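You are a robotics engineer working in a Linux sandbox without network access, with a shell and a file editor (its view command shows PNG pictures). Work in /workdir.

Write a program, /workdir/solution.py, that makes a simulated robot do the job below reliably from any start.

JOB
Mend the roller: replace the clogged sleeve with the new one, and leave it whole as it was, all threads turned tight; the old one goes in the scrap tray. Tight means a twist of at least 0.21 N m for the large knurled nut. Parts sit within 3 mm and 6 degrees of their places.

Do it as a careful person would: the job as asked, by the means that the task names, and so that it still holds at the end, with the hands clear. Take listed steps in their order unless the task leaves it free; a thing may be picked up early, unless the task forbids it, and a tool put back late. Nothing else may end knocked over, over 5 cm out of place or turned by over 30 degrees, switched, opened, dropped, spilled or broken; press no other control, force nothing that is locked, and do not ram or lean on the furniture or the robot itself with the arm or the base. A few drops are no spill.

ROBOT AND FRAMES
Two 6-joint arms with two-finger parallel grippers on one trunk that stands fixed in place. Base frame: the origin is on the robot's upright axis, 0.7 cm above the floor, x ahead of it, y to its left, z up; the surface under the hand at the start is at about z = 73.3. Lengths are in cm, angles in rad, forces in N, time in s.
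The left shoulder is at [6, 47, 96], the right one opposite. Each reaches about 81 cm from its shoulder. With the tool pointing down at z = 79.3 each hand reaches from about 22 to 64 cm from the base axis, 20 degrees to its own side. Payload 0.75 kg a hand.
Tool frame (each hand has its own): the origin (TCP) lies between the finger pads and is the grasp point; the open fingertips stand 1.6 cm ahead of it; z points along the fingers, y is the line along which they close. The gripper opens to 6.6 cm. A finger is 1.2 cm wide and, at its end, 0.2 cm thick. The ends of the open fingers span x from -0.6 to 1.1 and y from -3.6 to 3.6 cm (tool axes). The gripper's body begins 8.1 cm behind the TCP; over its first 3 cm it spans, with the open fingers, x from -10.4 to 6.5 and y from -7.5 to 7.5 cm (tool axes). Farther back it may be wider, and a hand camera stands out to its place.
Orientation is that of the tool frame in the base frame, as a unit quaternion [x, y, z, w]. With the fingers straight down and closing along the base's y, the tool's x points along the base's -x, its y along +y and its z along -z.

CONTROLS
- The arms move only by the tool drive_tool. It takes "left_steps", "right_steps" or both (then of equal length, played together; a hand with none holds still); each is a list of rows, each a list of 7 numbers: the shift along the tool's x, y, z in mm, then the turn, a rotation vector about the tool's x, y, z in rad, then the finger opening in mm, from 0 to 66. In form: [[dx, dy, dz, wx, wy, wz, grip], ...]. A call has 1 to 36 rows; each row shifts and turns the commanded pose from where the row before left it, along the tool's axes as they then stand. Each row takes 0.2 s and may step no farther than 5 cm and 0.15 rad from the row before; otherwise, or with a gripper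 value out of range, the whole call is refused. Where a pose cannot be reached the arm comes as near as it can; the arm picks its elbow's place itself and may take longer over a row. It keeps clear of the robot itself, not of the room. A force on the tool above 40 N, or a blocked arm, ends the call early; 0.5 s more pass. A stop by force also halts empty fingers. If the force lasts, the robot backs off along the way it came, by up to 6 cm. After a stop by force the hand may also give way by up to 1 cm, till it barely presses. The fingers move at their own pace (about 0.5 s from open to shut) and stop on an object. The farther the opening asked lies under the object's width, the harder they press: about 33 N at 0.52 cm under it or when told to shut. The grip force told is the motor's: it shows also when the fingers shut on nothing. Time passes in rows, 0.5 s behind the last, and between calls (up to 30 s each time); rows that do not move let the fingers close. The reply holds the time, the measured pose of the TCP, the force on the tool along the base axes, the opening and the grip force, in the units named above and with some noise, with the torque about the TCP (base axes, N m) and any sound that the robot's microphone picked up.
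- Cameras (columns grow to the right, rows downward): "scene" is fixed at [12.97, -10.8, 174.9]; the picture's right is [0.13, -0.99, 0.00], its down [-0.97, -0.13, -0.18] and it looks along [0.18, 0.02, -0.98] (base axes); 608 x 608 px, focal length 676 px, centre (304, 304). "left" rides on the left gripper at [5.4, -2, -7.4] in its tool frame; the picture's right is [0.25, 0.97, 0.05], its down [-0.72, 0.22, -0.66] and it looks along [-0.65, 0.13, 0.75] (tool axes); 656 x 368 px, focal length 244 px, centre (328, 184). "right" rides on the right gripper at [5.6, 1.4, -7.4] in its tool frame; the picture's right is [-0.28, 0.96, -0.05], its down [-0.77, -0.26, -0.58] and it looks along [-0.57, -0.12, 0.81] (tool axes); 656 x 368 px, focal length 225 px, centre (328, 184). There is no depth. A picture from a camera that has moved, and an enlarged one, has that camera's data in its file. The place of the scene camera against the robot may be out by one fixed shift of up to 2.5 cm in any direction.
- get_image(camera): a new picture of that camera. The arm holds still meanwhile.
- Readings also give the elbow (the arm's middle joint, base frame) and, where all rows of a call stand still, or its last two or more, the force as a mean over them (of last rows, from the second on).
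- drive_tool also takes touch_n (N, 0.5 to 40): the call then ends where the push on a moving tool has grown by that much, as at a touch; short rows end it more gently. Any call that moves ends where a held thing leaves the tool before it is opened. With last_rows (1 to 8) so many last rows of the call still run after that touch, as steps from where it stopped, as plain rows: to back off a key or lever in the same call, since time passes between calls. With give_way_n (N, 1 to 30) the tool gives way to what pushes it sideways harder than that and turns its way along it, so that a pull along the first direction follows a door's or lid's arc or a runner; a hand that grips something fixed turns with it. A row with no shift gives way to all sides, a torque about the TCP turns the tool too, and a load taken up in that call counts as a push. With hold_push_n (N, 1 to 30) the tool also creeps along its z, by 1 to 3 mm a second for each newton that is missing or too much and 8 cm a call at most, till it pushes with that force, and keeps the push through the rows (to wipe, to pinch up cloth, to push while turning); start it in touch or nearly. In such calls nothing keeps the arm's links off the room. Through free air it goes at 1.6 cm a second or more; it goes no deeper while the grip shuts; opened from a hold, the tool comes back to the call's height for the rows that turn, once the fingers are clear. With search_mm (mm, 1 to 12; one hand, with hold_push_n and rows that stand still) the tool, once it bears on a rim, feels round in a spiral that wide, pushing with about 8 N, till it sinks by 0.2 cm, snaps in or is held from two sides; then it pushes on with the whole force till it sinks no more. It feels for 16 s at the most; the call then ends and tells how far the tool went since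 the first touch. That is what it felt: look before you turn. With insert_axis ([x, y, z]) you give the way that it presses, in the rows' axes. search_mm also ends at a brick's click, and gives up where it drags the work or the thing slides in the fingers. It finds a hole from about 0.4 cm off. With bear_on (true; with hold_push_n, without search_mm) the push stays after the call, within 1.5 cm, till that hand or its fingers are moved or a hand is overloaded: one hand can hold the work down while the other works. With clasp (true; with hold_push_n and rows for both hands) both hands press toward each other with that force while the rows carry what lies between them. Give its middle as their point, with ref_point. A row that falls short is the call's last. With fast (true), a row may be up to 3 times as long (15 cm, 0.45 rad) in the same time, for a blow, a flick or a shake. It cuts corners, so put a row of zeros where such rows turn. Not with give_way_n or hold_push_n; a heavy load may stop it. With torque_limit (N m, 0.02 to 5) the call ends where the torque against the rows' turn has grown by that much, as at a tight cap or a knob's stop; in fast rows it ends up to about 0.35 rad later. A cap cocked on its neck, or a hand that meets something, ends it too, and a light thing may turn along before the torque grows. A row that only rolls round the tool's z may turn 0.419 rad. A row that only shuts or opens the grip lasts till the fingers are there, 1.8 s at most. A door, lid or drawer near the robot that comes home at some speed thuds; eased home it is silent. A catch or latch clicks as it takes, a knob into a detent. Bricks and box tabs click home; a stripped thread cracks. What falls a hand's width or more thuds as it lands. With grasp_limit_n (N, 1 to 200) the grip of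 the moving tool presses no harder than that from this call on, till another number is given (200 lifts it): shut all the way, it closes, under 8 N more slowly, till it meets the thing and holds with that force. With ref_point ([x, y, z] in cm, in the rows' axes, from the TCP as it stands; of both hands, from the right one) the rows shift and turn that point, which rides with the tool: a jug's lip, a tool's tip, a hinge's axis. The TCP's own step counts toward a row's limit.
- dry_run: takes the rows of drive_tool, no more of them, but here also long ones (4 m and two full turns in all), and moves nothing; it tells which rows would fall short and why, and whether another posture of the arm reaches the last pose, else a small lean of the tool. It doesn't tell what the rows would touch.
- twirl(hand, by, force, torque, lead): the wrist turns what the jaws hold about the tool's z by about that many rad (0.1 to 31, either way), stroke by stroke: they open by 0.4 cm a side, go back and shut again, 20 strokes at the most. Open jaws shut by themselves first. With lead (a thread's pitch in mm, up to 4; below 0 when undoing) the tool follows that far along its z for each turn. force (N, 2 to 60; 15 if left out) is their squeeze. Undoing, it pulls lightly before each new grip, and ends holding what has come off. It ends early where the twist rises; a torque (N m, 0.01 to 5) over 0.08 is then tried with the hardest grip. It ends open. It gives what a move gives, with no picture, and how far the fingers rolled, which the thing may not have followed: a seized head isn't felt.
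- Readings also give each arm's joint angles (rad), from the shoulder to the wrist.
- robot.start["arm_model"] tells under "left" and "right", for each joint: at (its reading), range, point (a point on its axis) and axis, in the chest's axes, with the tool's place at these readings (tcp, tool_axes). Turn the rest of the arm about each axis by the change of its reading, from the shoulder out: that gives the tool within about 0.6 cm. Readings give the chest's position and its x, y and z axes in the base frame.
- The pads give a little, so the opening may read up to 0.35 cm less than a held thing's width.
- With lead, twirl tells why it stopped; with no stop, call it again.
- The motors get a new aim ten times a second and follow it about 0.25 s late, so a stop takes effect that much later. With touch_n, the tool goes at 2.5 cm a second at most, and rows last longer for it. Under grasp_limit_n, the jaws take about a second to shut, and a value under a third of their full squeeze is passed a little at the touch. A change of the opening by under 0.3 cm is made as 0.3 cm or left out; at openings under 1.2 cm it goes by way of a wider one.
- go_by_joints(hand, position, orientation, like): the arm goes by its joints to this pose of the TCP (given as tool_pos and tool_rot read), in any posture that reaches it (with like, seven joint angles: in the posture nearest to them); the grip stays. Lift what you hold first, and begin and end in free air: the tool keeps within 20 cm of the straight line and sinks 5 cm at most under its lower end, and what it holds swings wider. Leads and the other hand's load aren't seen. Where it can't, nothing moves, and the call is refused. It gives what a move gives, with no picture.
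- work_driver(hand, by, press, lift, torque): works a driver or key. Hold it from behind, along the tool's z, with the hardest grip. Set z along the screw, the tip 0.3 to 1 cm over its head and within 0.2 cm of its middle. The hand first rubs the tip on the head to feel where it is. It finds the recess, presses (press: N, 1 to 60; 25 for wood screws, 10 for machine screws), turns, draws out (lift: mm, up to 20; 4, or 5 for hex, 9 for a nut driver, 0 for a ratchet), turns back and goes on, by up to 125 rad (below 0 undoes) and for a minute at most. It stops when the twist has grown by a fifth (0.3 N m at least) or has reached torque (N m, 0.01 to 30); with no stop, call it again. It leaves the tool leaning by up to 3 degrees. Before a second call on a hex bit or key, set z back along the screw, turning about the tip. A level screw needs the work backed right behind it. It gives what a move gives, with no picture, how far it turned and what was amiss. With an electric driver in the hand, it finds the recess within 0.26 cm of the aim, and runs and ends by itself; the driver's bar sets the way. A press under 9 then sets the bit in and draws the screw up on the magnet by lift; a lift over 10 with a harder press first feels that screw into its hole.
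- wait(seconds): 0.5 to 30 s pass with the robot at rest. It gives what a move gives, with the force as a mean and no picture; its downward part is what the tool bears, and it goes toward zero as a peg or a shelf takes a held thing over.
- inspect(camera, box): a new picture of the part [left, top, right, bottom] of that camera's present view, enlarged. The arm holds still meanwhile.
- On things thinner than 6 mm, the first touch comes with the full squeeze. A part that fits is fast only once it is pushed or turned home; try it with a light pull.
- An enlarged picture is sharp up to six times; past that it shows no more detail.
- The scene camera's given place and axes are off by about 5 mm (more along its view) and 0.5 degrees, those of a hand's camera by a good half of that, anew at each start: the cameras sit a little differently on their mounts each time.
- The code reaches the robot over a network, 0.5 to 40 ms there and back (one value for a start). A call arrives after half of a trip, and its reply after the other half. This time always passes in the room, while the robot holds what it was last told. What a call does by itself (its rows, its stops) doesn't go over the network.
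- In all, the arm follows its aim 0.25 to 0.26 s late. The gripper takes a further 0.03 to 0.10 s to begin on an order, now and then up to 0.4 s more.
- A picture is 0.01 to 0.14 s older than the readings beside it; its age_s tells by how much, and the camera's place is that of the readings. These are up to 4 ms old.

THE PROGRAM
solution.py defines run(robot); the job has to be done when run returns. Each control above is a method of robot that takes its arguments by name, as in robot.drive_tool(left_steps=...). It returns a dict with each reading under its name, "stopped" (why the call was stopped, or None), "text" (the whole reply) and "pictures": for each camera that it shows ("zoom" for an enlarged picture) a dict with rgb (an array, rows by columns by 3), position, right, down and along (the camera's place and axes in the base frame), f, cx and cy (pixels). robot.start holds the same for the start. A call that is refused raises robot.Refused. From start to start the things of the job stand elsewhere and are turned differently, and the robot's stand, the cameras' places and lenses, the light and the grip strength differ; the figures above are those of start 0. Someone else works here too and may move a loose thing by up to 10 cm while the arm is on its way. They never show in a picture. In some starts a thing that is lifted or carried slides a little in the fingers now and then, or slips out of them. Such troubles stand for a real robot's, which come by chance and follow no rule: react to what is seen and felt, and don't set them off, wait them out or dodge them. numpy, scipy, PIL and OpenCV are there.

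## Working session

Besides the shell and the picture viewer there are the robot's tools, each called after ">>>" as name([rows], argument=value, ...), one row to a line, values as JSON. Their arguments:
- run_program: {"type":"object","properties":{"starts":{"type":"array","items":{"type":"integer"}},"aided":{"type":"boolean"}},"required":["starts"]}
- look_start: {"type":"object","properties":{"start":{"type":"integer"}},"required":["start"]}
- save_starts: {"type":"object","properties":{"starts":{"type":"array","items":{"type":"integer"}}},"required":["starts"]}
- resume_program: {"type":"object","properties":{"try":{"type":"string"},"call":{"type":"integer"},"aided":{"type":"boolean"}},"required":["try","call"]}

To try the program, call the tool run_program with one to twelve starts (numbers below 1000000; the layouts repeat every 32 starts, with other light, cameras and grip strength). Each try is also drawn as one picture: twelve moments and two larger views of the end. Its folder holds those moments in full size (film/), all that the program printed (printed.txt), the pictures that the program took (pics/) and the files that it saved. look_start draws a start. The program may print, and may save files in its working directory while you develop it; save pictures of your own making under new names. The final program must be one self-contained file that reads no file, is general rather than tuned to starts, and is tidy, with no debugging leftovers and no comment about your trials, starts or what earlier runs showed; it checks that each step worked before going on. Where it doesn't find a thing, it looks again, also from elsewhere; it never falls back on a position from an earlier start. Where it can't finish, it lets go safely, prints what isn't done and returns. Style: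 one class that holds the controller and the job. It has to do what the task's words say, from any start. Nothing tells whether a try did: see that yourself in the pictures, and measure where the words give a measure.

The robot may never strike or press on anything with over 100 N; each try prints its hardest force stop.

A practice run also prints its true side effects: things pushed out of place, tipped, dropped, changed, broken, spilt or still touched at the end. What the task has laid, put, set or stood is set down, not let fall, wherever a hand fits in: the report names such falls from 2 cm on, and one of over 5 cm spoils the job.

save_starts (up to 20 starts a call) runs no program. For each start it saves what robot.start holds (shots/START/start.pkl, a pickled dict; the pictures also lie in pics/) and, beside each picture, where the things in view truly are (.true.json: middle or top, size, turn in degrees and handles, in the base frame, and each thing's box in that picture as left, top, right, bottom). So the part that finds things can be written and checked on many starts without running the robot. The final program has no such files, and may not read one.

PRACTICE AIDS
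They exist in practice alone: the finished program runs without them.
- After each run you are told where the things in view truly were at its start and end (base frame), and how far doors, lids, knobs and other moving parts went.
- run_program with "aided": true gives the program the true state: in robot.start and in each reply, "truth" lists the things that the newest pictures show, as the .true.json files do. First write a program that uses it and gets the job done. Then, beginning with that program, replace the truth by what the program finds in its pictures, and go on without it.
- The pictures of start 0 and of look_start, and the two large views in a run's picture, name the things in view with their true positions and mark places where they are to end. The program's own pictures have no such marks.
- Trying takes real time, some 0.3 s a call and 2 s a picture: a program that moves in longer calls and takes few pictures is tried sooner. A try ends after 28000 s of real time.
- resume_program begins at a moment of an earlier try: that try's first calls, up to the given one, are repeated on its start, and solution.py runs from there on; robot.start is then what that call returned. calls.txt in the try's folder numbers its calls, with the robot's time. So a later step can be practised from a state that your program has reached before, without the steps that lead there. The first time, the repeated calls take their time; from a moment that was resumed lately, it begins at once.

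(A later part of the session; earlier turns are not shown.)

```bash
cd /workdir; cat src/00_head.py src/10_arm.py src/20_move.py
```

```text
"""Replace the clogged sleeve of a paint roller with the new one. Lengths in cm, angles in rad."""
from collections import Counter
from copy import copy
from itertools import combinations, product, zip_longest
from types import SimpleNamespace

import cv2
import numpy as np
from scipy.linalg import block_diag
from scipy.optimize import least_squares
from scipy.spatial.transform import Rotation

UP = np.array([0.0, 0.0, 1.0])
JOINTS = [0, 1, 3, 4, 5, 6]
# One finger in tool axes, y counted from its pad: the three edges of its outline, and its hull.
FINGER_EDGES = np.array([[[1.883, 2.433, -3.5], [0.861, 0.164, 1.6]], [[0.803, 0, 1.575], [-0.097, 0, 1.555]],
                         [[-0.166, 0.024, 1.6], [-1.597, 0.388, -3.0]]])
FINGER = np.vstack([*FINGER_EDGES, [[-2.8, 0.7, -6.8], [2.6, 0.7, -6.5], [-1.9, 4.3, -7.2], [2.7, 4.3, -6.3]]])
FINGERTIPS = np.array([0.35, 0.0, 1.6])
# Balls that cover a finger and the rest of the hand: x, y, z in tool axes, radius.
FINGER_BALLS = np.array([[0.35, 0.1, 1.0, 0.05], [0.3, 0.6, 0, 0.7], [0.25, 1.2, -1.6, 1.4], [0.1, 1.9, -3.8, 2.2],
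                         [0, 2.3, -6.3, 2.9]])
HAND_BALLS = np.array([[0, 5, -10.3, 3.3], [0, -5, -10.3, 3.3], [0, 0, -11, 3.3], [4.7, 1, -8.5, 2.5],
                       [4.7, -1, -8.5, 2.5], [3.5, 0, -11, 3.3], [-4.5, 0, -11, 3.3], [-8, 0, -10.8, 3.7],
                       [-8.5, 0, -13, 3.7], [0, 0, -15, 4.8], [0, 0, -20, 4.8]])
# Joints, from the waist out: stiffness in N cm per rad, and how far the command leads going down and going up.
STIFFNESS = np.array([4300, 26500, 22700, 7800, 3700, 1040])
FRICTION = np.array([[-5, -30, -14, -2, -2, -7], [4, -7, -4, 3, 4, 3]]) * 1e-3
REACH = 59.3
DECK_EDGE = np.array([18.5, 84.3])  # x and z up to which the robot keeps its hands off its own base
BOARD_THICKNESS = 0.9
# Round things at their usual size: profile as (radius, height), radius of the bore, height of the seat.
TUBE = [(2.5, 0), (2.7, 0.2), (2.7, 9.8), (2.5, 10)]
ROUND = {
    "axle": ([(0.4, 0), (0.4, 14.2), (0.3, 14.3)], 0, 6.2),
    "lower disc": ([(2.2, 0), (2.2, 1), (1.8, 1), (1.8, 1.8), (1.5, 2.2)], 0, 4.0),
    "old sleeve": (TUBE, 1.85, 5.0),
    "new sleeve": (TUBE, 1.85, 5.0),
    "disc": ([(1.5, 0), (1.8, 0.4), (1.8, 1.2), (2.2, 1.2), (2.2, 2.1), (2.1, 2.2)], 0.43, 13.8),
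    "bush": ([(1.05, 0), (1.1, 0.05), (1.1, 1.15), (1.05, 1.2)], 0.46, 16.0),
    "nut": ([(0.8, 0), (0.8, 0.8), (1.5, 0.8), (1.5, 1.92), (1.42, 2)], 0.42, 17.2),
    "cap": ([(0.9, 0), (0.9, 1.5), (0.5, 1.9)], 0, 19.6)}
ORDER = ["new sleeve", "disc", "bush", "nut", "cap"]
# Level rectangles: half length, half width, height.
RIMS = {"tray": (7.5, 5.8, 2.3), "board": (28.5, 16.4, 0.0), "stand": (11.35, 4.55, 0.6)}
PLATE_OFFSET = 7.2  # from the axle to the middle of the stand's plate
# The room that the tray and the roller's stand with the handle take up, as boxes: middle, half size.
BOXES = {"tray": [((0, 0, 1.2), (7.5, 5.8, 1.2))],
         "stand": [((PLATE_OFFSET, 0, 0.4), (11.4, 4.6, 0.4)), ((12.3, 0, 5.8), (8, 2, 5.8))]}
# Where a part is gripped: height on the part, and how far that lies ahead of the TCP.
GRIPS = {"cap": (0.95, 0.9), "nut": (1.4, 0.6), "bush": (0.7, 1.1), "disc": (1.8, 1.2), "old sleeve": (7.3, 0.6),
         "new sleeve": (7.3, 0.6)}
# Hues as log(red / green) and log(blue / green).
HUES = {"old sleeve": (0.68, -0.42), "new sleeve": (0.2, -1.5), "disc": (-0.45, 0.45), "nut": (0.4, -0.85),
        "bush": (0.05, -0.1), "cap": (0.0, 0.0), "tray": (0.0, 0.0)}
MAP_CORNER, MAP_SHAPE, MAP_CELL = np.array([12.0, -57.0]), (440, 760), 0.15


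def turn(vector):
    return Rotation.from_rotvec(vector).as_matrix()


def turn_vector(matrix):
    return Rotation.from_matrix(matrix).as_rotvec()


def about(axis, angle):
    """Rotation matrices about one coordinate axis, for one angle or many."""
    i, j = (axis + 1) % 3, (axis + 2) % 3
    matrix = np.zeros(np.shape(angle) + (3, 3))
    matrix[..., axis, axis] = 1
    matrix[..., i, i] = matrix[..., j, j] = np.cos(angle)
    matrix[..., j, i] = np.sin(angle)
    matrix[..., i, j] = -matrix[..., j, i]
    return matrix


def attitude(heading, lean=0.0, roll=0.0):
    """Tool axes with the fingers pointing down and swung out by lean toward heading."""
    return about(2, heading) @ about(1, np.pi - np.asarray(lean)) @ about(2, roll)


def length(vector):
    return np.linalg.norm(vector, axis=-1)


def unit(vector):
    return vector / np.maximum(length(vector), 1e-9)[..., None]


def wrap(angle):
    return (angle + np.pi) % (2 * np.pi) - np.pi


def nearness(margins):
    """A sum that grows by one for each margin that is used up, and steeply beyond."""
    return np.exp(-3 * margins.clip(-9)).sum(-1)


def cheapest(options, costs, surcharge, slack=0.0):
    """The least sum of cost and surcharge, to within slack, and its option. Surcharges are slow to reckon."""
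    best = np.inf, 0
    for k in np.argsort(costs):
        if costs[k] + slack < best[0]:
            best = min(best, (costs[k] + surcharge(options[k]), k))
    return best[0], options[best[1]]


def project(view, points):
    local = (points - view.place) @ view.axes
    return view.centre + view.focal * local[..., :2] / np.maximum(local[..., 2:], 1e-3)


class RollerMender:
    """Controller of both arms and the repair job."""

    def __init__(self, robot):
        self.robot = robot
        self.arms = [self.make_arm(name) for name in ("left", "right")]
        self.read(robot.start)
        self.random = np.random.default_rng(0)
        self.table = 73.8
        self.board = self.table + BOARD_THICKNESS
        self.board_rim = None
        self.things, self.spots, self.overview, self.sounds = {}, [], [], []
        self.stack = ["old sleeve", *ORDER[1:]]  # what is on the axle
        self.fitted = []  # what has been put back and felt to be home
        self.doubtful = []  # things whose place has to be checked
        self.nut = "on its thread"
        self.measured = False
        self.active = None  # the arm over the board
        self.part = None  # what it is busy with
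        self.helper = None  # the arm that holds the stand down for it
        self.berths = {}  # joint angles of an arm that waits elsewhere than in its rest pose
        self.troubles, self.setbacks = 0, Counter()

    # ------------------------------------------------------------------ kinematics

    def make_arm(self, name):
        model = self.robot.start["arm_model"][name]
        point = np.array(model["point"])
        hand = np.sign(model["axis"][0][2])
        upper = point[3] - point[1]
        outward = np.cross(model["axis"][1], UP)
        arm = SimpleNamespace(
            name=name, sign=np.array([hand, 1, 1, hand, 1, hand]), side=-hand,
            shoulder=point[1] + self.robot.start["chest position"],
            upper=length(upper), fore=length(point[5] - point[3]), tool=length(model["tcp"] - point[5]),
            crook=np.arctan2(upper @ outward, upper[2]) - model["at"][1],
            limits=np.array(model["range"])[JOINTS], flaws=np.zeros((3, 6)), camera_shift=np.zeros(3),
            camera_turn=np.zeros(3), friction=FRICTION.copy(), opening=66.0, load=None, hold=None)
        axes = Rotation.from_quat(self.robot.start[name + "_tool_rot"]).as_matrix()
        place, camera = self.camera_pose(self.robot.start["pictures"][name])
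        arm.mount = axes.T @ (place - self.robot.start[name + "_tool_pos"]), axes.T @ camera
        return arm

    @staticmethod
    def forward(arm, q):
        """TCP position and tool axes for joint angles (one set or many)."""
        waist = about(2, q[..., 0])
        fore = waist @ about(1, q[..., 1] + q[..., 2])
        axes = fore @ about(2, q[..., 3]) @ about(1, q[..., 4]) @ about(2, q[..., 5])
        upper = waist @ about(1, q[..., 1] + arm.crook)
        return arm.shoulder + arm.upper * upper[..., 2] + arm.fore * fore[..., 2] + arm.tool * axes[..., 2], axes

    @staticmethod
    def inverse(arm, position, axes):
        """Joint angles with the elbow up; a pose out of reach gives a straight elbow."""
        wrist = position - arm.tool * axes[..., 2] - arm.shoulder
        waist = np.arctan2(wrist[..., 1], wrist[..., 0])
        cosine = (length(wrist) ** 2 - arm.upper ** 2 - arm.fore ** 2) / (2 * arm.upper * arm.fore)
        bend = np.arccos(np.clip(cosine, -1, 1))
        rise = np.arctan2(length(wrist[..., :2]), wrist[..., 2])
        rise -= np.arctan2(arm.fore * np.sin(bend), arm.upper + arm.fore * np.cos(bend))
        rest = about(1, -rise - bend) @ about(2, -waist) @ axes
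        twist = wrap(2 * np.arctan2(rest[..., 1, 2], rest[..., 0, 2])) / 2
        rest = about(2, -twist) @ rest
        return np.stack([waist, rise - arm.crook, bend + arm.crook, twist,
                         np.arctan2(rest[..., 0, 2], rest[..., 2, 2]),
                         np.arctan2(rest[..., 1, 0], rest[..., 1, 1])], -1)

    @staticmethod
    def heading(arm, point):
        return np.arctan2(point[..., 1] - arm.shoulder[1], point[..., 0] - arm.shoulder[0])

    def levers(self, arm, q):
        """How the TCP moves for a turn of each joint."""
        near = self.forward(arm, q[..., None, :] + 1e-5 * np.eye(7, 6))[0]
        return (near[..., :6, :] - near[..., 6:, :]) / 1e-5

    def true_angles(self, arm, q):
        """The motors' readings corrected by each joint's offset, gain and sag."""
        usual = [-0.9 * arm.side, 0.2, 1.4, 0, 1.3, 0]
        return q + arm.flaws[0] + arm.flaws[1] * (q - usual) - arm.flaws[2] * self.levers(arm, q)[..., 2]

    def motor_angles(self, arm, q):
        motors = q
        for _ in range(3):
            motors = motors + q - self.true_angles(arm, motors)
        return motors

    def pose(self, arm):
        return self.forward(arm, self.true_angles(arm, arm.q))

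    def read(self, reply):
        for arm in self.arms:
            q = np.array(reply[arm.name + "_joint angles"])[JOINTS] * arm.sign
            levers = self.levers(arm, q)
            miss = reply[arm.name + "_tool_pos"] - self.forward(arm, q)[0]  # told more finely than the angles
            arm.q = q + levers @ np.linalg.solve(levers.T @ levers + 9 * np.eye(3), miss)
            arm.force = np.array(reply[arm.name + "_wrist_force"])
            arm.twist = reply[arm.name + "_torque"] @ self.forward(arm, q)[1][:, 2]
            arm.width = reply[arm.name + "_gripper_width"]
            arm.squeeze = reply[arm.name + "_finger_force"]
            if arm.load:
                position, axes = self.pose(arm)
                arm.load.foot, arm.load.axes = position + axes @ arm.hold[0], axes @ arm.hold[1]
        return reply

    # ------------------------------------------------------------------ motion

    def after_move(self, arm, reply):
        """Take up a move's readings and make sure that it ran through and that the load is still there."""
        self.read(reply)
        self.sounds += [line for line in reply["text"].splitlines() if line.startswith("heard")]
        if reply["stopped"]:
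            arm.sent = self.forward(arm, arm.q)
        if arm.load and arm.width < 2 * extent(arm.load)[0] - 0.8:
            name, arm.load = arm.load.name, None
            raise RuntimeError(f"the {name} slipped out of the fingers")
        if reply["stopped"] and "torque grew" not in reply["stopped"]:
            raise RuntimeError(f"the {arm.name} arm was stopped")
        return reply

    def hop(self, arm, q):
        """Go to true joint angles by the joints."""
        motors = np.clip(self.motor_angles(arm, q) + arm.friction.mean(0), *(arm.limits + [0.04, -0.04]).T)
        position, axes = self.forward(arm, motors)
        reply = self.robot.go_by_joints(
            hand=arm.name, position=position.tolist(), orientation=Rotation.from_matrix(axes).as_quat().tolist(),
            like=np.insert(motors * arm.sign, 2, 0.0).tolist())
        arm.sent = position, axes
        self.after_move(arm, reply)

    def play(self, arm, poses, **options):
        """Drive the commanded pose through the given ones."""
        for first in range(0, len(poses), 36):
            rows, (position, axes) = [], arm.sent
            for goal, goal_axes in poses[first:first + 36]:
                shift, spin = 10 * (goal - position) @ axes, turn_vector(axes.T @ goal_axes)
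                shift = np.round(shift / max(1, length(shift) / 48), 1) * (length(shift) > 0.4)
                spin = np.round(spin / max(1, length(spin) / 0.147), 3)
                rows.append(np.r_[shift, spin, arm.opening].tolist())
                position, axes = position + axes @ shift / 10, axes @ turn(spin)
            arm.sent = position, axes
            if self.after_move(arm, self.robot.drive_tool(**{arm.name + "_steps": rows}, **options))["stopped"]:
                break

    def steer(self, arm, position, axes, push=0.0, step=1.5):
        """Go straight to a pose, leading each joint by its friction and pushing up with the given force."""
        start, start_axes = self.pose(arm)
        spin = turn_vector(start_axes.T @ axes)
        shares = np.linspace(0, 1, 2 + int(max(length(position - start) / step, length(spin) / 0.1)))[:, None]
        path = start + shares * (position - start), start_axes @ turn(shares * spin)
        q = self.motor_angles(arm, self.inverse(arm, *path))
        ways = np.diff(q, axis=0) * (len(q) - 1)
        ways = np.sign(ways) * (np.abs(ways) > 1e-3)
        lead = arm.friction.mean(0) + ways * np.ptp(arm.friction, axis=0) / 2
        commands = q[1:] + lead + push * self.levers(arm, q[1:])[..., 2] / STIFFNESS
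        self.play(arm, [self.forward(arm, command) for command in (*commands, commands[-1])])
        return ways[-1], commands[-1] - arm.q

    def settle(self, arm, position, axes, tolerance=0.1):
        """Reach a pose in free air closely, learning the joints' friction on the way, and anew if that goes astray."""
        for slack in (1, 1.5):
            for attempt in range(12):
                ways, lead = self.steer(arm, position, axes)
                arm.friction += 0.5 * (ways == [[-1], [1]]) * (lead - arm.friction)
                arm.friction = np.sort(arm.friction, 0).clip(FRICTION - 0.02, FRICTION + 0.02)
                miss = length((self.pose(arm)[0] - position) * [1, 1, 0.5])
                if miss < tolerance * (slack + attempt / 6):
                    return
                if miss * attempt > 2:
                    break
            arm.friction = FRICTION.copy()
        if miss > 0.4 + tolerance:
            raise RuntimeError(f"the {arm.name} hand is held up")

    def press(self, arm, position, axes, force, step=0.3):
        """Creep up or down to a pose, pushing with the given force at most. Returns how much is left."""
        height, push = self.pose(arm)[0][2], 0.0
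        way = np.sign(position[2] - height)
        while (left := way * (position[2] - height)) > 0.1 and push <= force:
            self.steer(arm, position - way * max(left - step, 0) * UP, axes, way * push)
            before, height = height, self.pose(arm)[0][2]
            push = push + 2.5 if way * (height - before) < 0.07 else max(push - 2.5, 0)
        return left

    def open_fingers(self, arm, width):
        if arm.squeeze > 2:
            self.steer(arm, *self.pose(arm))
        arm.opening, arm.load = min(10 * width, 66.0), None
        self.play(arm, [arm.sent] * 2, grasp_limit_n=200)

    def shut_fingers(self, arm, part, force=200):
        """Close on a part and make sure that it is between the fingers."""
        arm.opening = 0.0
        for _ in range(6):
            before = arm.width
            self.play(arm, [arm.sent], grasp_limit_n=force)
            if arm.squeeze > 3 and before - arm.width < 0.1:
                break
        if not -0.6 < arm.width - 2 * extent(part)[0] < 0.4:
            raise RuntimeError(f"the fingers missed the {part.name}")
```

```bash
cd /workdir; cat src/60_job.py
```

```text
    # ------------------------------------------------------------------ handling parts

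    def use(self, arm):
        """Only one arm is over the board at a time."""
        if self.active and self.active is not arm:
            self.travel(self.active, self.rest_pose(self.active))
        self.active = arm

    def approach(self, arm, part, hold, rise):
        """Bring the open fingers in front of a part and look at it. Returns the tool's axes in the part's."""
        self.part = part
        self.use(arm)
        self.open_fingers(arm, 6.6)
        _, position, axes = self.stance(arm, part, hold, part.foot, rise, part.axes)
        self.travel(arm, self.inverse(arm, position - self.stand_off(part) * axes[:, 2], axes))
        axes = part.axes.T @ axes
        self.observe(arm, part)
        return axes

    def grip(self, arm, part, hold, rise):
        """Close in on a part and take hold of it. Returns the tool's pose."""
        relative = self.approach(arm, part, hold, rise)
        axes = part.axes @ relative
        self.settle(arm, part.foot - axes @ hold[0] - (self.stand_off(part) - 2) * axes[:, 2], axes, 0.15)
        self.observe(arm, part)
        axes = part.axes @ relative
        position = part.foot - axes @ hold[0]
        arm.opening = 10 * self.gape(part)
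        for height in (0.6, 0.3, 0.25):
            self.settle(arm, position + height * UP, axes)
            if self.press(arm, position, axes, 5) > (-0.12 if part.name == "disc" else -0.4):
                break
        else:
            self.settle(arm, position + 0.15 * UP, axes, 0.07)
        self.shut_fingers(arm, part)
        arm.load, arm.hold = part, ((part.foot - self.pose(arm)[0]) @ axes * [1, 0, 1], hold[1])
        return position, axes

    def heard(self, sound):
        return any(sound in line for line in self.sounds)

    def hold_stand(self):
        """Bear down on the stand with one hand, so that a tight cap does not lift it."""
        cost, (arm, position, axes) = self.choose_helper()
        if cost > 60:
            raise RuntimeError("no hand can hold the stand down")
        self.use(arm)
        self.helper, self.active, self.berths = arm, None, {arm.name: self.inverse(arm, position, axes)}
        self.open_fingers(arm, 1.2)
        self.travel(arm, self.inverse(arm, position - 3 * axes[:, 2], axes))
        self.settle(arm, position + 1.2 * UP, axes, 0.15)
        if self.press(arm, position - 1.5 * UP, axes, 15) < 0.2:
            raise RuntimeError("the fingertips missed the stand")

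    def release_stand(self):
        arm = self.helper
        if arm:
            self.berths = {other.name: other.q for other in self.arms if other is not arm}
            position, axes = self.pose(arm)
            self.steer(arm, position - 3 * axes[:, 2], axes, step=0.5)
            self.travel(arm, self.rest_pose(arm))
            self.open_fingers(arm, 6.6)
            self.helper, self.berths = None, {}

    def loosen_cap(self, arm, position, axes):
        """Pull harder and harder till the cap pops or the frame comes along. Returns whether the cap is loose."""
        self.sounds = []
        if self.press(arm, position + 1.2 * UP, axes, 5) < 0.2:
            return True
        for force in np.arange(7.5, 41, 2.5):
            if not self.heard("pop") and self.pose(arm)[0][2] < position[2] + 0.5 and length(arm.force) < 35:
                self.steer(arm, position + 0.6 * UP, axes, force)
        return self.heard("pop")

    def draw_off(self, arm, position, axes, rise):
        """Pull the held part off the axle."""
        name = arm.load.name
        loose = name != "cap" or self.loosen_cap(arm, position, axes)
        if not loose or self.press(arm, position + 1.2 * UP, axes, 15) > 0.4 or arm.force[2] < -14:
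            self.steer(arm, position, axes, step=0.1)
            if name == "nut":
                self.nut = "on its thread"
            raise RuntimeError(f"the {name} does not come off")
        self.stack.pop()
        if self.press(arm, position + rise * UP, axes, 12.5, step=0.3 + rise / 12) > 0.7:
            raise RuntimeError(f"the {name} catches on the axle")

    def whereabouts(self, part):
        """A part's foot, how far it has to rise from there, and its axes."""
        return part.foot, self.seat(part.name)[1] if part.name in self.stack else 4.0, part.axes

    def fetch(self, part, foot, rise):
        """Pick up a part for a place; where no grip suits both, by way of a stop on the board."""
        def goal(arm, hold):
            return self.stance(arm, part, hold, foot, rise)[0]

        if self.choose_grip(part, goal)[0] > 15:
            self.park(part.name)
        return self.pick_up(part, goal)

    def pick_up(self, part, goal=None):
        """Take a part off the axle or the board. Returns the arm that holds it."""
        rise = self.whereabouts(part)[1]
        cost, (arm, hold) = self.choose_grip(part, goal)
        if cost > 60:
            self.doubt(part)
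            raise RuntimeError(f"no hand can get at the {part.name}")
        position, axes = self.grip(arm, part, hold, rise)
        if part.name in self.stack:
            self.draw_off(arm, position, axes, rise)
        else:
            self.steer(arm, position + rise * UP, axes, step=0.7)
        self.check_hold(arm)
        return arm

    def hover(self, arm, foot, rise, axes=np.eye(3)):
        """Carry the load to a height over a place. Returns the tool's pose for the place itself."""
        strain, position, axes = self.stance(arm, arm.load, arm.hold, foot, rise, axes)
        if strain > 60:
            raise RuntimeError(f"the {arm.load.name} cannot be brought to its place as it is held")
        self.travel(arm, self.inverse(arm, position + rise * UP, axes))
        return position, axes

    def upright(self, arm, foot):
        """The tool's pose that holds the load upright with its foot at a place."""
        axes = Rotation.align_vectors(UP, arm.load.axes[:, 2])[0].as_matrix() @ self.pose(arm)[1]
        return foot - axes @ arm.hold[0], axes

    def back_off(self, arm, part):
        """Open the fingers and draw them away from a part."""
        self.open_fingers(arm, max(self.gape(part), arm.width + 0.8))
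        position, axes = self.pose(arm)
        self.steer(arm, position - self.stand_off(part) * axes[:, 2], axes, step=0.7)
        self.open_fingers(arm, 6.6)

    def lower(self, arm, position, axes, leeway):
        """Lower the load till it rests, within leeway of the expected height, and let go of it."""
        part = arm.load
        self.settle(arm, position + leeway * UP, axes, 0.2)
        if not 0.3 < self.press(arm, position - (leeway + 0.3) * UP, axes, 7.5) < 2 * leeway:
            self.spots = self.spots[length((self.spots - middle(part))[:, :2]) > 2.5]
            raise RuntimeError(f"there is no level place under the {part.name}")
        self.back_off(arm, part)

    def set_down(self, arm, foot):
        part = arm.load
        self.hover(arm, foot, 4.5)
        self.check_hold(arm)
        self.lower(arm, *self.upright(arm, foot), 1.6)
        part.axes = np.eye(3)
        self.observe(arm, part)

    def put_aside(self, arm):
        """Set the load on a free place: upright if the grip allows, else on its side."""
        cost, spot = self.choose_spot(arm, arm.load, arm.hold)
        place = (spot, 4.5) if cost < 15 else self.choose_bed(arm)
        self.lower(arm, *self.hover(arm, *place), 3.0)

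    def feel_down(self, arm, seat, rise):
        """Lower the load along the axle. Where it catches, try again where the hole most likely is."""
        name = arm.load.name
        play, step = (0.25, 0.8) if "sleeve" in name else (0.11, 0.4)
        holes = 1.3 * play * self.random.normal(size=(500, 3)) * [1, 1, 0]
        odds, offset, left = np.ones(len(holes)), np.zeros(3), rise - 1.2
        position, axes = self.upright(arm, seat)
        for _ in range(7):
            self.settle(arm, position + offset + (left + 0.5) * UP, axes, 0.06)
            left = self.press(arm, position + offset - 0.5 * UP, axes, 7.5, step) - 0.5
            if name != "nut" and 0.3 < left < rise - 2:
                left = self.press(arm, position + offset - 0.5 * UP, axes, 15) - 0.5
            if left < {"nut": 1.6, "cap": 0.5}.get(name, 0.8):
                return True
            odds[length((self.pose(arm)[0] - position - holes)[:, :2]) < play] *= 0.1
            offset = holes[np.argmax(odds @ (length(holes[:, None] - holes) < play))]
            self.press(arm, position + (left + 0.5) * UP, axes, 12.5)
        self.press(arm, position + rise * UP, axes, 12.5, 0.3 + rise / 12)
        return False

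    def comes_up(self, arm):
        """Try with a light pull from the shoulder whether the gripped part rises while the frame stays."""
        position, axes = self.pose(arm)
        rest = [copy(body) for body in self.frame() if body is not self.part]
        for pull in (0, 2.5, 5, 5):
            self.steer(arm, *self.forward(arm, self.true_angles(arm, arm.q) - [0, 0.006, 0, 0, 0, 0]), pull)
            lift = self.pose(arm)[0][2] - position[2]
            if lift > 0.4:
                self.fit([self.snap(arm, self.things["bush"].foot, 4.5)], rest, (0.8, 0.3, 0.2), shift=0.4)
                break
        self.steer(arm, position, axes)
        return lift > max(0.4, 2 * (rest[0].foot - self.things["axle"].foot)[2])

    def push_home(self, arm):
        """Press the cap on, harder and harder, till it snaps."""
        position, axes = self.pose(arm)
        for force in np.arange(7.5, 33, 2.5):
            if self.heard("snap"):
                return
            self.steer(arm, position - 0.2 * UP, axes, -force)
        if self.comes_up(arm):
            raise RuntimeError("the cap does not snap on")

    # ------------------------------------------------------------------ the nut

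    def nut_pose(self, arm, roll):
        """The tool around the nut, as upright as the arm's reach allows."""
        nut = self.things["nut"]
        for lean in np.arange(0, 0.25, 0.01):
            hold = self.hold_of(nut, lean, roll, 0.0)
            axes = about(2, self.heading(arm, nut.foot)) @ hold[1].T
            position = nut.foot - axes @ hold[0]
            if length(position - arm.tool * axes[:, 2] - arm.shoulder) < REACH:
                break
        return position, axes

    def nut_gap(self):
        return self.things["nut"].foot[2] - self.seat("nut")[0][2]

    def roll(self, arm, angle, **options):
        """Turn the tool about its own axis. Returns the twist against that turn."""
        position, axes = arm.sent
        angles = np.linspace(0, angle, 2 + int(abs(angle) / 0.145))[1:]
        self.play(arm, [(position, axes @ spin) for spin in about(2, angles)], **options)
        return -np.sign(angle) * arm.twist

    def reach_nut(self):
        nut = self.things["nut"]
        arm = min(self.arms, key=lambda each: length(nut.foot - each.shoulder))
        self.approach(arm, nut, self.hold_of(nut, 0.3), 0)
        self.settle(arm, *self.nut_pose(arm, 0), 0.3)
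        return arm, nut

    def wind_back(self, arm, roll):
        """Turn the open fingers to where a stroke begins and centre them on the nut."""
        nut = self.things["nut"]
        self.open_fingers(arm, self.gape(nut))
        self.roll(arm, roll - arm.q[5])
        self.observe(arm, nut)
        self.settle(arm, *self.nut_pose(arm, self.true_angles(arm, arm.q)[5]), 0.06)

    def leave_nut(self, arm):
        nut = self.things["nut"]
        self.open_fingers(arm, self.gape(nut))
        self.roll(arm, -arm.q[5])
        _, position, axes = self.stance(arm, nut, self.hold_of(nut, 0.3), nut.foot, 0)
        self.steer(arm, position - self.stand_off(nut) * axes[:, 2], axes)

    def unscrew(self):
        """Undo the nut, with the hardest grip till it is seen to rise, and no farther than it takes to free it."""
        arm, nut = self.reach_nut()
        gaps = []
        for stroke in range(16):
            self.wind_back(arm, 2.6)
            gaps.append(self.nut_gap())
            nearly_off = gaps[-1] > 0.42
            if stroke or not nearly_off:
                self.shut_fingers(arm, nut, 12 if gaps[-1] > gaps[0] + 0.06 else 200)
                self.roll(arm, -5.2)
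            if nearly_off:
                self.shut_fingers(arm, nut)
                if self.comes_up(arm):
                    self.nut = "free"
                    return self.leave_nut(arm)
        raise RuntimeError("the nut does not come off its thread")

    def twist_home(self, arm, idle):
        """Make one stroke in small steps and stop where the nut is tight. Returns whether it is."""
        twist, firm = 0.26, 0
        while arm.q[5] < 2.6:
            before = arm.q[5]
            twist = self.roll(arm, np.clip(0.8 * (0.35 - twist), 0.05, 0.22)) - idle
            firm += twist > 0.27
            if twist > 0.35 or firm > 3:
                return True
            if arm.q[5] - before < 0.005:
                break
        return False

    def screw_on(self):
        """Run the nut down with a light grip, and turn it tight with the hardest."""
        arm, nut = self.reach_nut()
        self.nut = "on its thread"
        idle = np.median([self.roll(arm, 0.1) for _ in range(7)])
        for _ in range(20):
            self.wind_back(arm, -2.6)
            if self.nut_gap() > 0.35:
                self.shut_fingers(arm, nut, 12)
                self.roll(arm, 5.2, torque_limit=0.1)
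                continue
            self.shut_fingers(arm, nut)
            if self.twist_home(arm, idle):
                self.nut = "tight"
                return self.leave_nut(arm)
        raise RuntimeError("the nut does not turn tight")

    # ------------------------------------------------------------------ the job

    def measure_roller(self):
        """Find the roller's size by close looks from three sides."""
        cap = self.things["cap"]
        arm, hold = self.choose_grip(cap)[1]
        self.approach(arm, cap, hold, 0)
        views = []
        for angle in (-2.1, 2.1, 0.0):
            self.roll(arm, angle - arm.q[5])
            views.append(self.snap(arm, self.things["bush"].foot, 5))
        if not self.track(views, self.frame(), 0.1, shift=0.3, scale=0.02):
            raise RuntimeError("the roller is not where it was")
        self.fit(views, [self.things["nut"]], (0.4, 0.2), shift=0.2 * UP)
        self.fit(views, self.frame(), (0.2, 0.15), shift=0.1, scale=0.01)
        self.things["new sleeve"].size = cap.size
        self.board = self.spots[:, 2] = self.things["stand"].foot[2]
        self.measured = True

    def park(self, name):
        """Stand a part on a free place of the board; a fallen one may have to be laid another way first."""
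        part = self.things[name]

        def goal(arm, hold):
            return self.choose_spot(arm, part, hold)[0]

        if not stands(part) and self.choose_grip(part, goal)[0] > self.choose_grip(part)[0] + 4:
            self.put_aside(self.pick_up(part))
            if not self.is_in_place(name):
                raise RuntimeError(f"the {name} is not where it was laid")
        if name == "cap" and name in self.stack and self.setbacks[name]:
            self.hold_stand()
        arm = self.pick_up(part, goal)
        self.release_stand()
        self.set_down(arm, self.choose_spot(arm, part, arm.hold)[1])

    def strays(self):
        """Parts that are still needed and have fallen over or into the tray."""
        return [name for name in ORDER if name not in self.stack
                and (not stands(self.things[name]) or distance(self.things["tray"], middle(self.things[name])) < 0)]

    def is_scrapped(self):
        sleeve = self.things["old sleeve"]
        return inset(self.things["tray"], middle(sleeve)) > 1.9 and middle(sleeve)[2] < self.board + 6.8

    def scrap(self):
        foot = self.things["tray"].foot + 0.45 * UP
        self.set_down(self.fetch(self.things["old sleeve"], foot, 4.5), foot)
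        self.doubtful.append("tray")

    def put_on(self, name):
        part = self.things[name]
        arm = self.fetch(part, *self.seat(name))
        seat, rise = self.seat(name)
        self.hover(arm, seat, rise + 1.5)
        self.check_hold(arm)
        self.sounds = []
        for _ in range(3):
            self.settle(arm, *self.upright(arm, seat + (rise + 0.3) * UP), 0.3)
            if self.stack:
                self.track([self.snap(arm, seat + 2 * UP, 4.5)], self.frame(), 0.13, shift=(0.3, 0.3, 0.1))
            self.check_hold(arm)
            seat, rise = self.seat(name)
            if self.feel_down(arm, seat, rise):
                break
        else:
            raise RuntimeError(f"the {name} does not go on")
        if name == "cap":
            self.push_home(arm)
        self.back_off(arm, part)
        part.foot, part.axes = np.r_[seat[:2], (part.foot if name == "nut" else seat)[2]], np.eye(3)
        self.stack.append(name)
        self.observe(arm, part)
        self.fitted.append(name)

    def next_step(self):
        """Do the next thing that is left to do. Returns True when all is done."""
        self.release_stand()
        if self.part:
            self.free_hand()
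        elif not len(self.spots):
            self.look_over()
        elif self.doubtful:
            self.locate(self.doubtful[0])
        elif not self.measured:
            self.measure_roller()
        elif self.strays():
            self.park(self.strays()[0])
        elif self.stack[-1:] == ["nut"] and not self.fitted and self.nut != "free":
            self.unscrew()
        elif "old sleeve" in self.stack[:-1]:
            self.park(self.stack[-1])
        elif not self.is_scrapped():
            self.scrap()
        elif "nut" in self.fitted and self.nut != "tight":
            self.screw_on()
        elif self.fitted != ORDER:
            self.put_on(ORDER[len(self.fitted)])
        else:
            self.use(None)
            return True
        self.part = None

    def free_hand(self):
        """After trouble: set down what is held, draw back, and note what has to be looked at again."""
        arm, part = self.active, self.part
        if arm.load and part.name not in self.stack:
            position, axes = self.pose(arm)
            seat, rise = self.seat(part.name)
            on_axle = length((part.foot - seat)[:2]) < 2.5
            self.press(arm, position + max((seat[2] + rise - part.foot[2]) * on_axle, 2) * UP, axes, 12.5, 1.0)
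            self.put_aside(arm)
        else:
            self.back_off(arm, part)
        self.part = None
        self.setbacks[part.name] += 1
        if self.stack[-1:] == [part.name] and part.name not in self.fitted:
            self.stack.pop()
        self.doubt(part)

    def doubt(self, part):
        self.doubtful = ["axle", "tray"] + [part.name] * (part.name not in self.stack)

    def let_go(self):
        """Lower the load onto whatever lies under it and open the fingers."""
        arm = self.active
        position, axes = self.pose(arm)
        if arm.load:
            self.press(arm, np.r_[position[:2], self.table], axes, 5, 0.6)
        self.back_off(arm, self.part)

    def attempt(self, action, *arguments):
        """Run an action and tell of trouble. Returns its result, or None."""
        try:
            return action(*arguments)
        except (RuntimeError, ValueError, cv2.error, self.robot.Refused) as trouble:
            print(f"Trouble: {trouble}.")
            self.troubles += 1

    def mend(self):
        for _ in range(120):
            if self.attempt(self.next_step):
                return print("The roller is mended, and the old sleeve is in the scrap tray.")
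            if self.troubles > 11:
                break
        for _ in range(3):
            self.attempt(self.release_stand)
            if self.part:
                self.attempt(self.free_hand)
        if self.part:
            self.attempt(self.let_go)
        self.attempt(self.use, None)
        undone = [f"fit the {name}" for name in ORDER[len(self.fitted):]] + ["tighten the nut"] * (self.nut != "tight")
        undone += ["scrap the old sleeve"] * (not self.measured or not self.is_scrapped())
        print("Not done:", ", ".join(undone) or "draw the hands back")


def run(robot):
    RollerMender(robot).mend()
```

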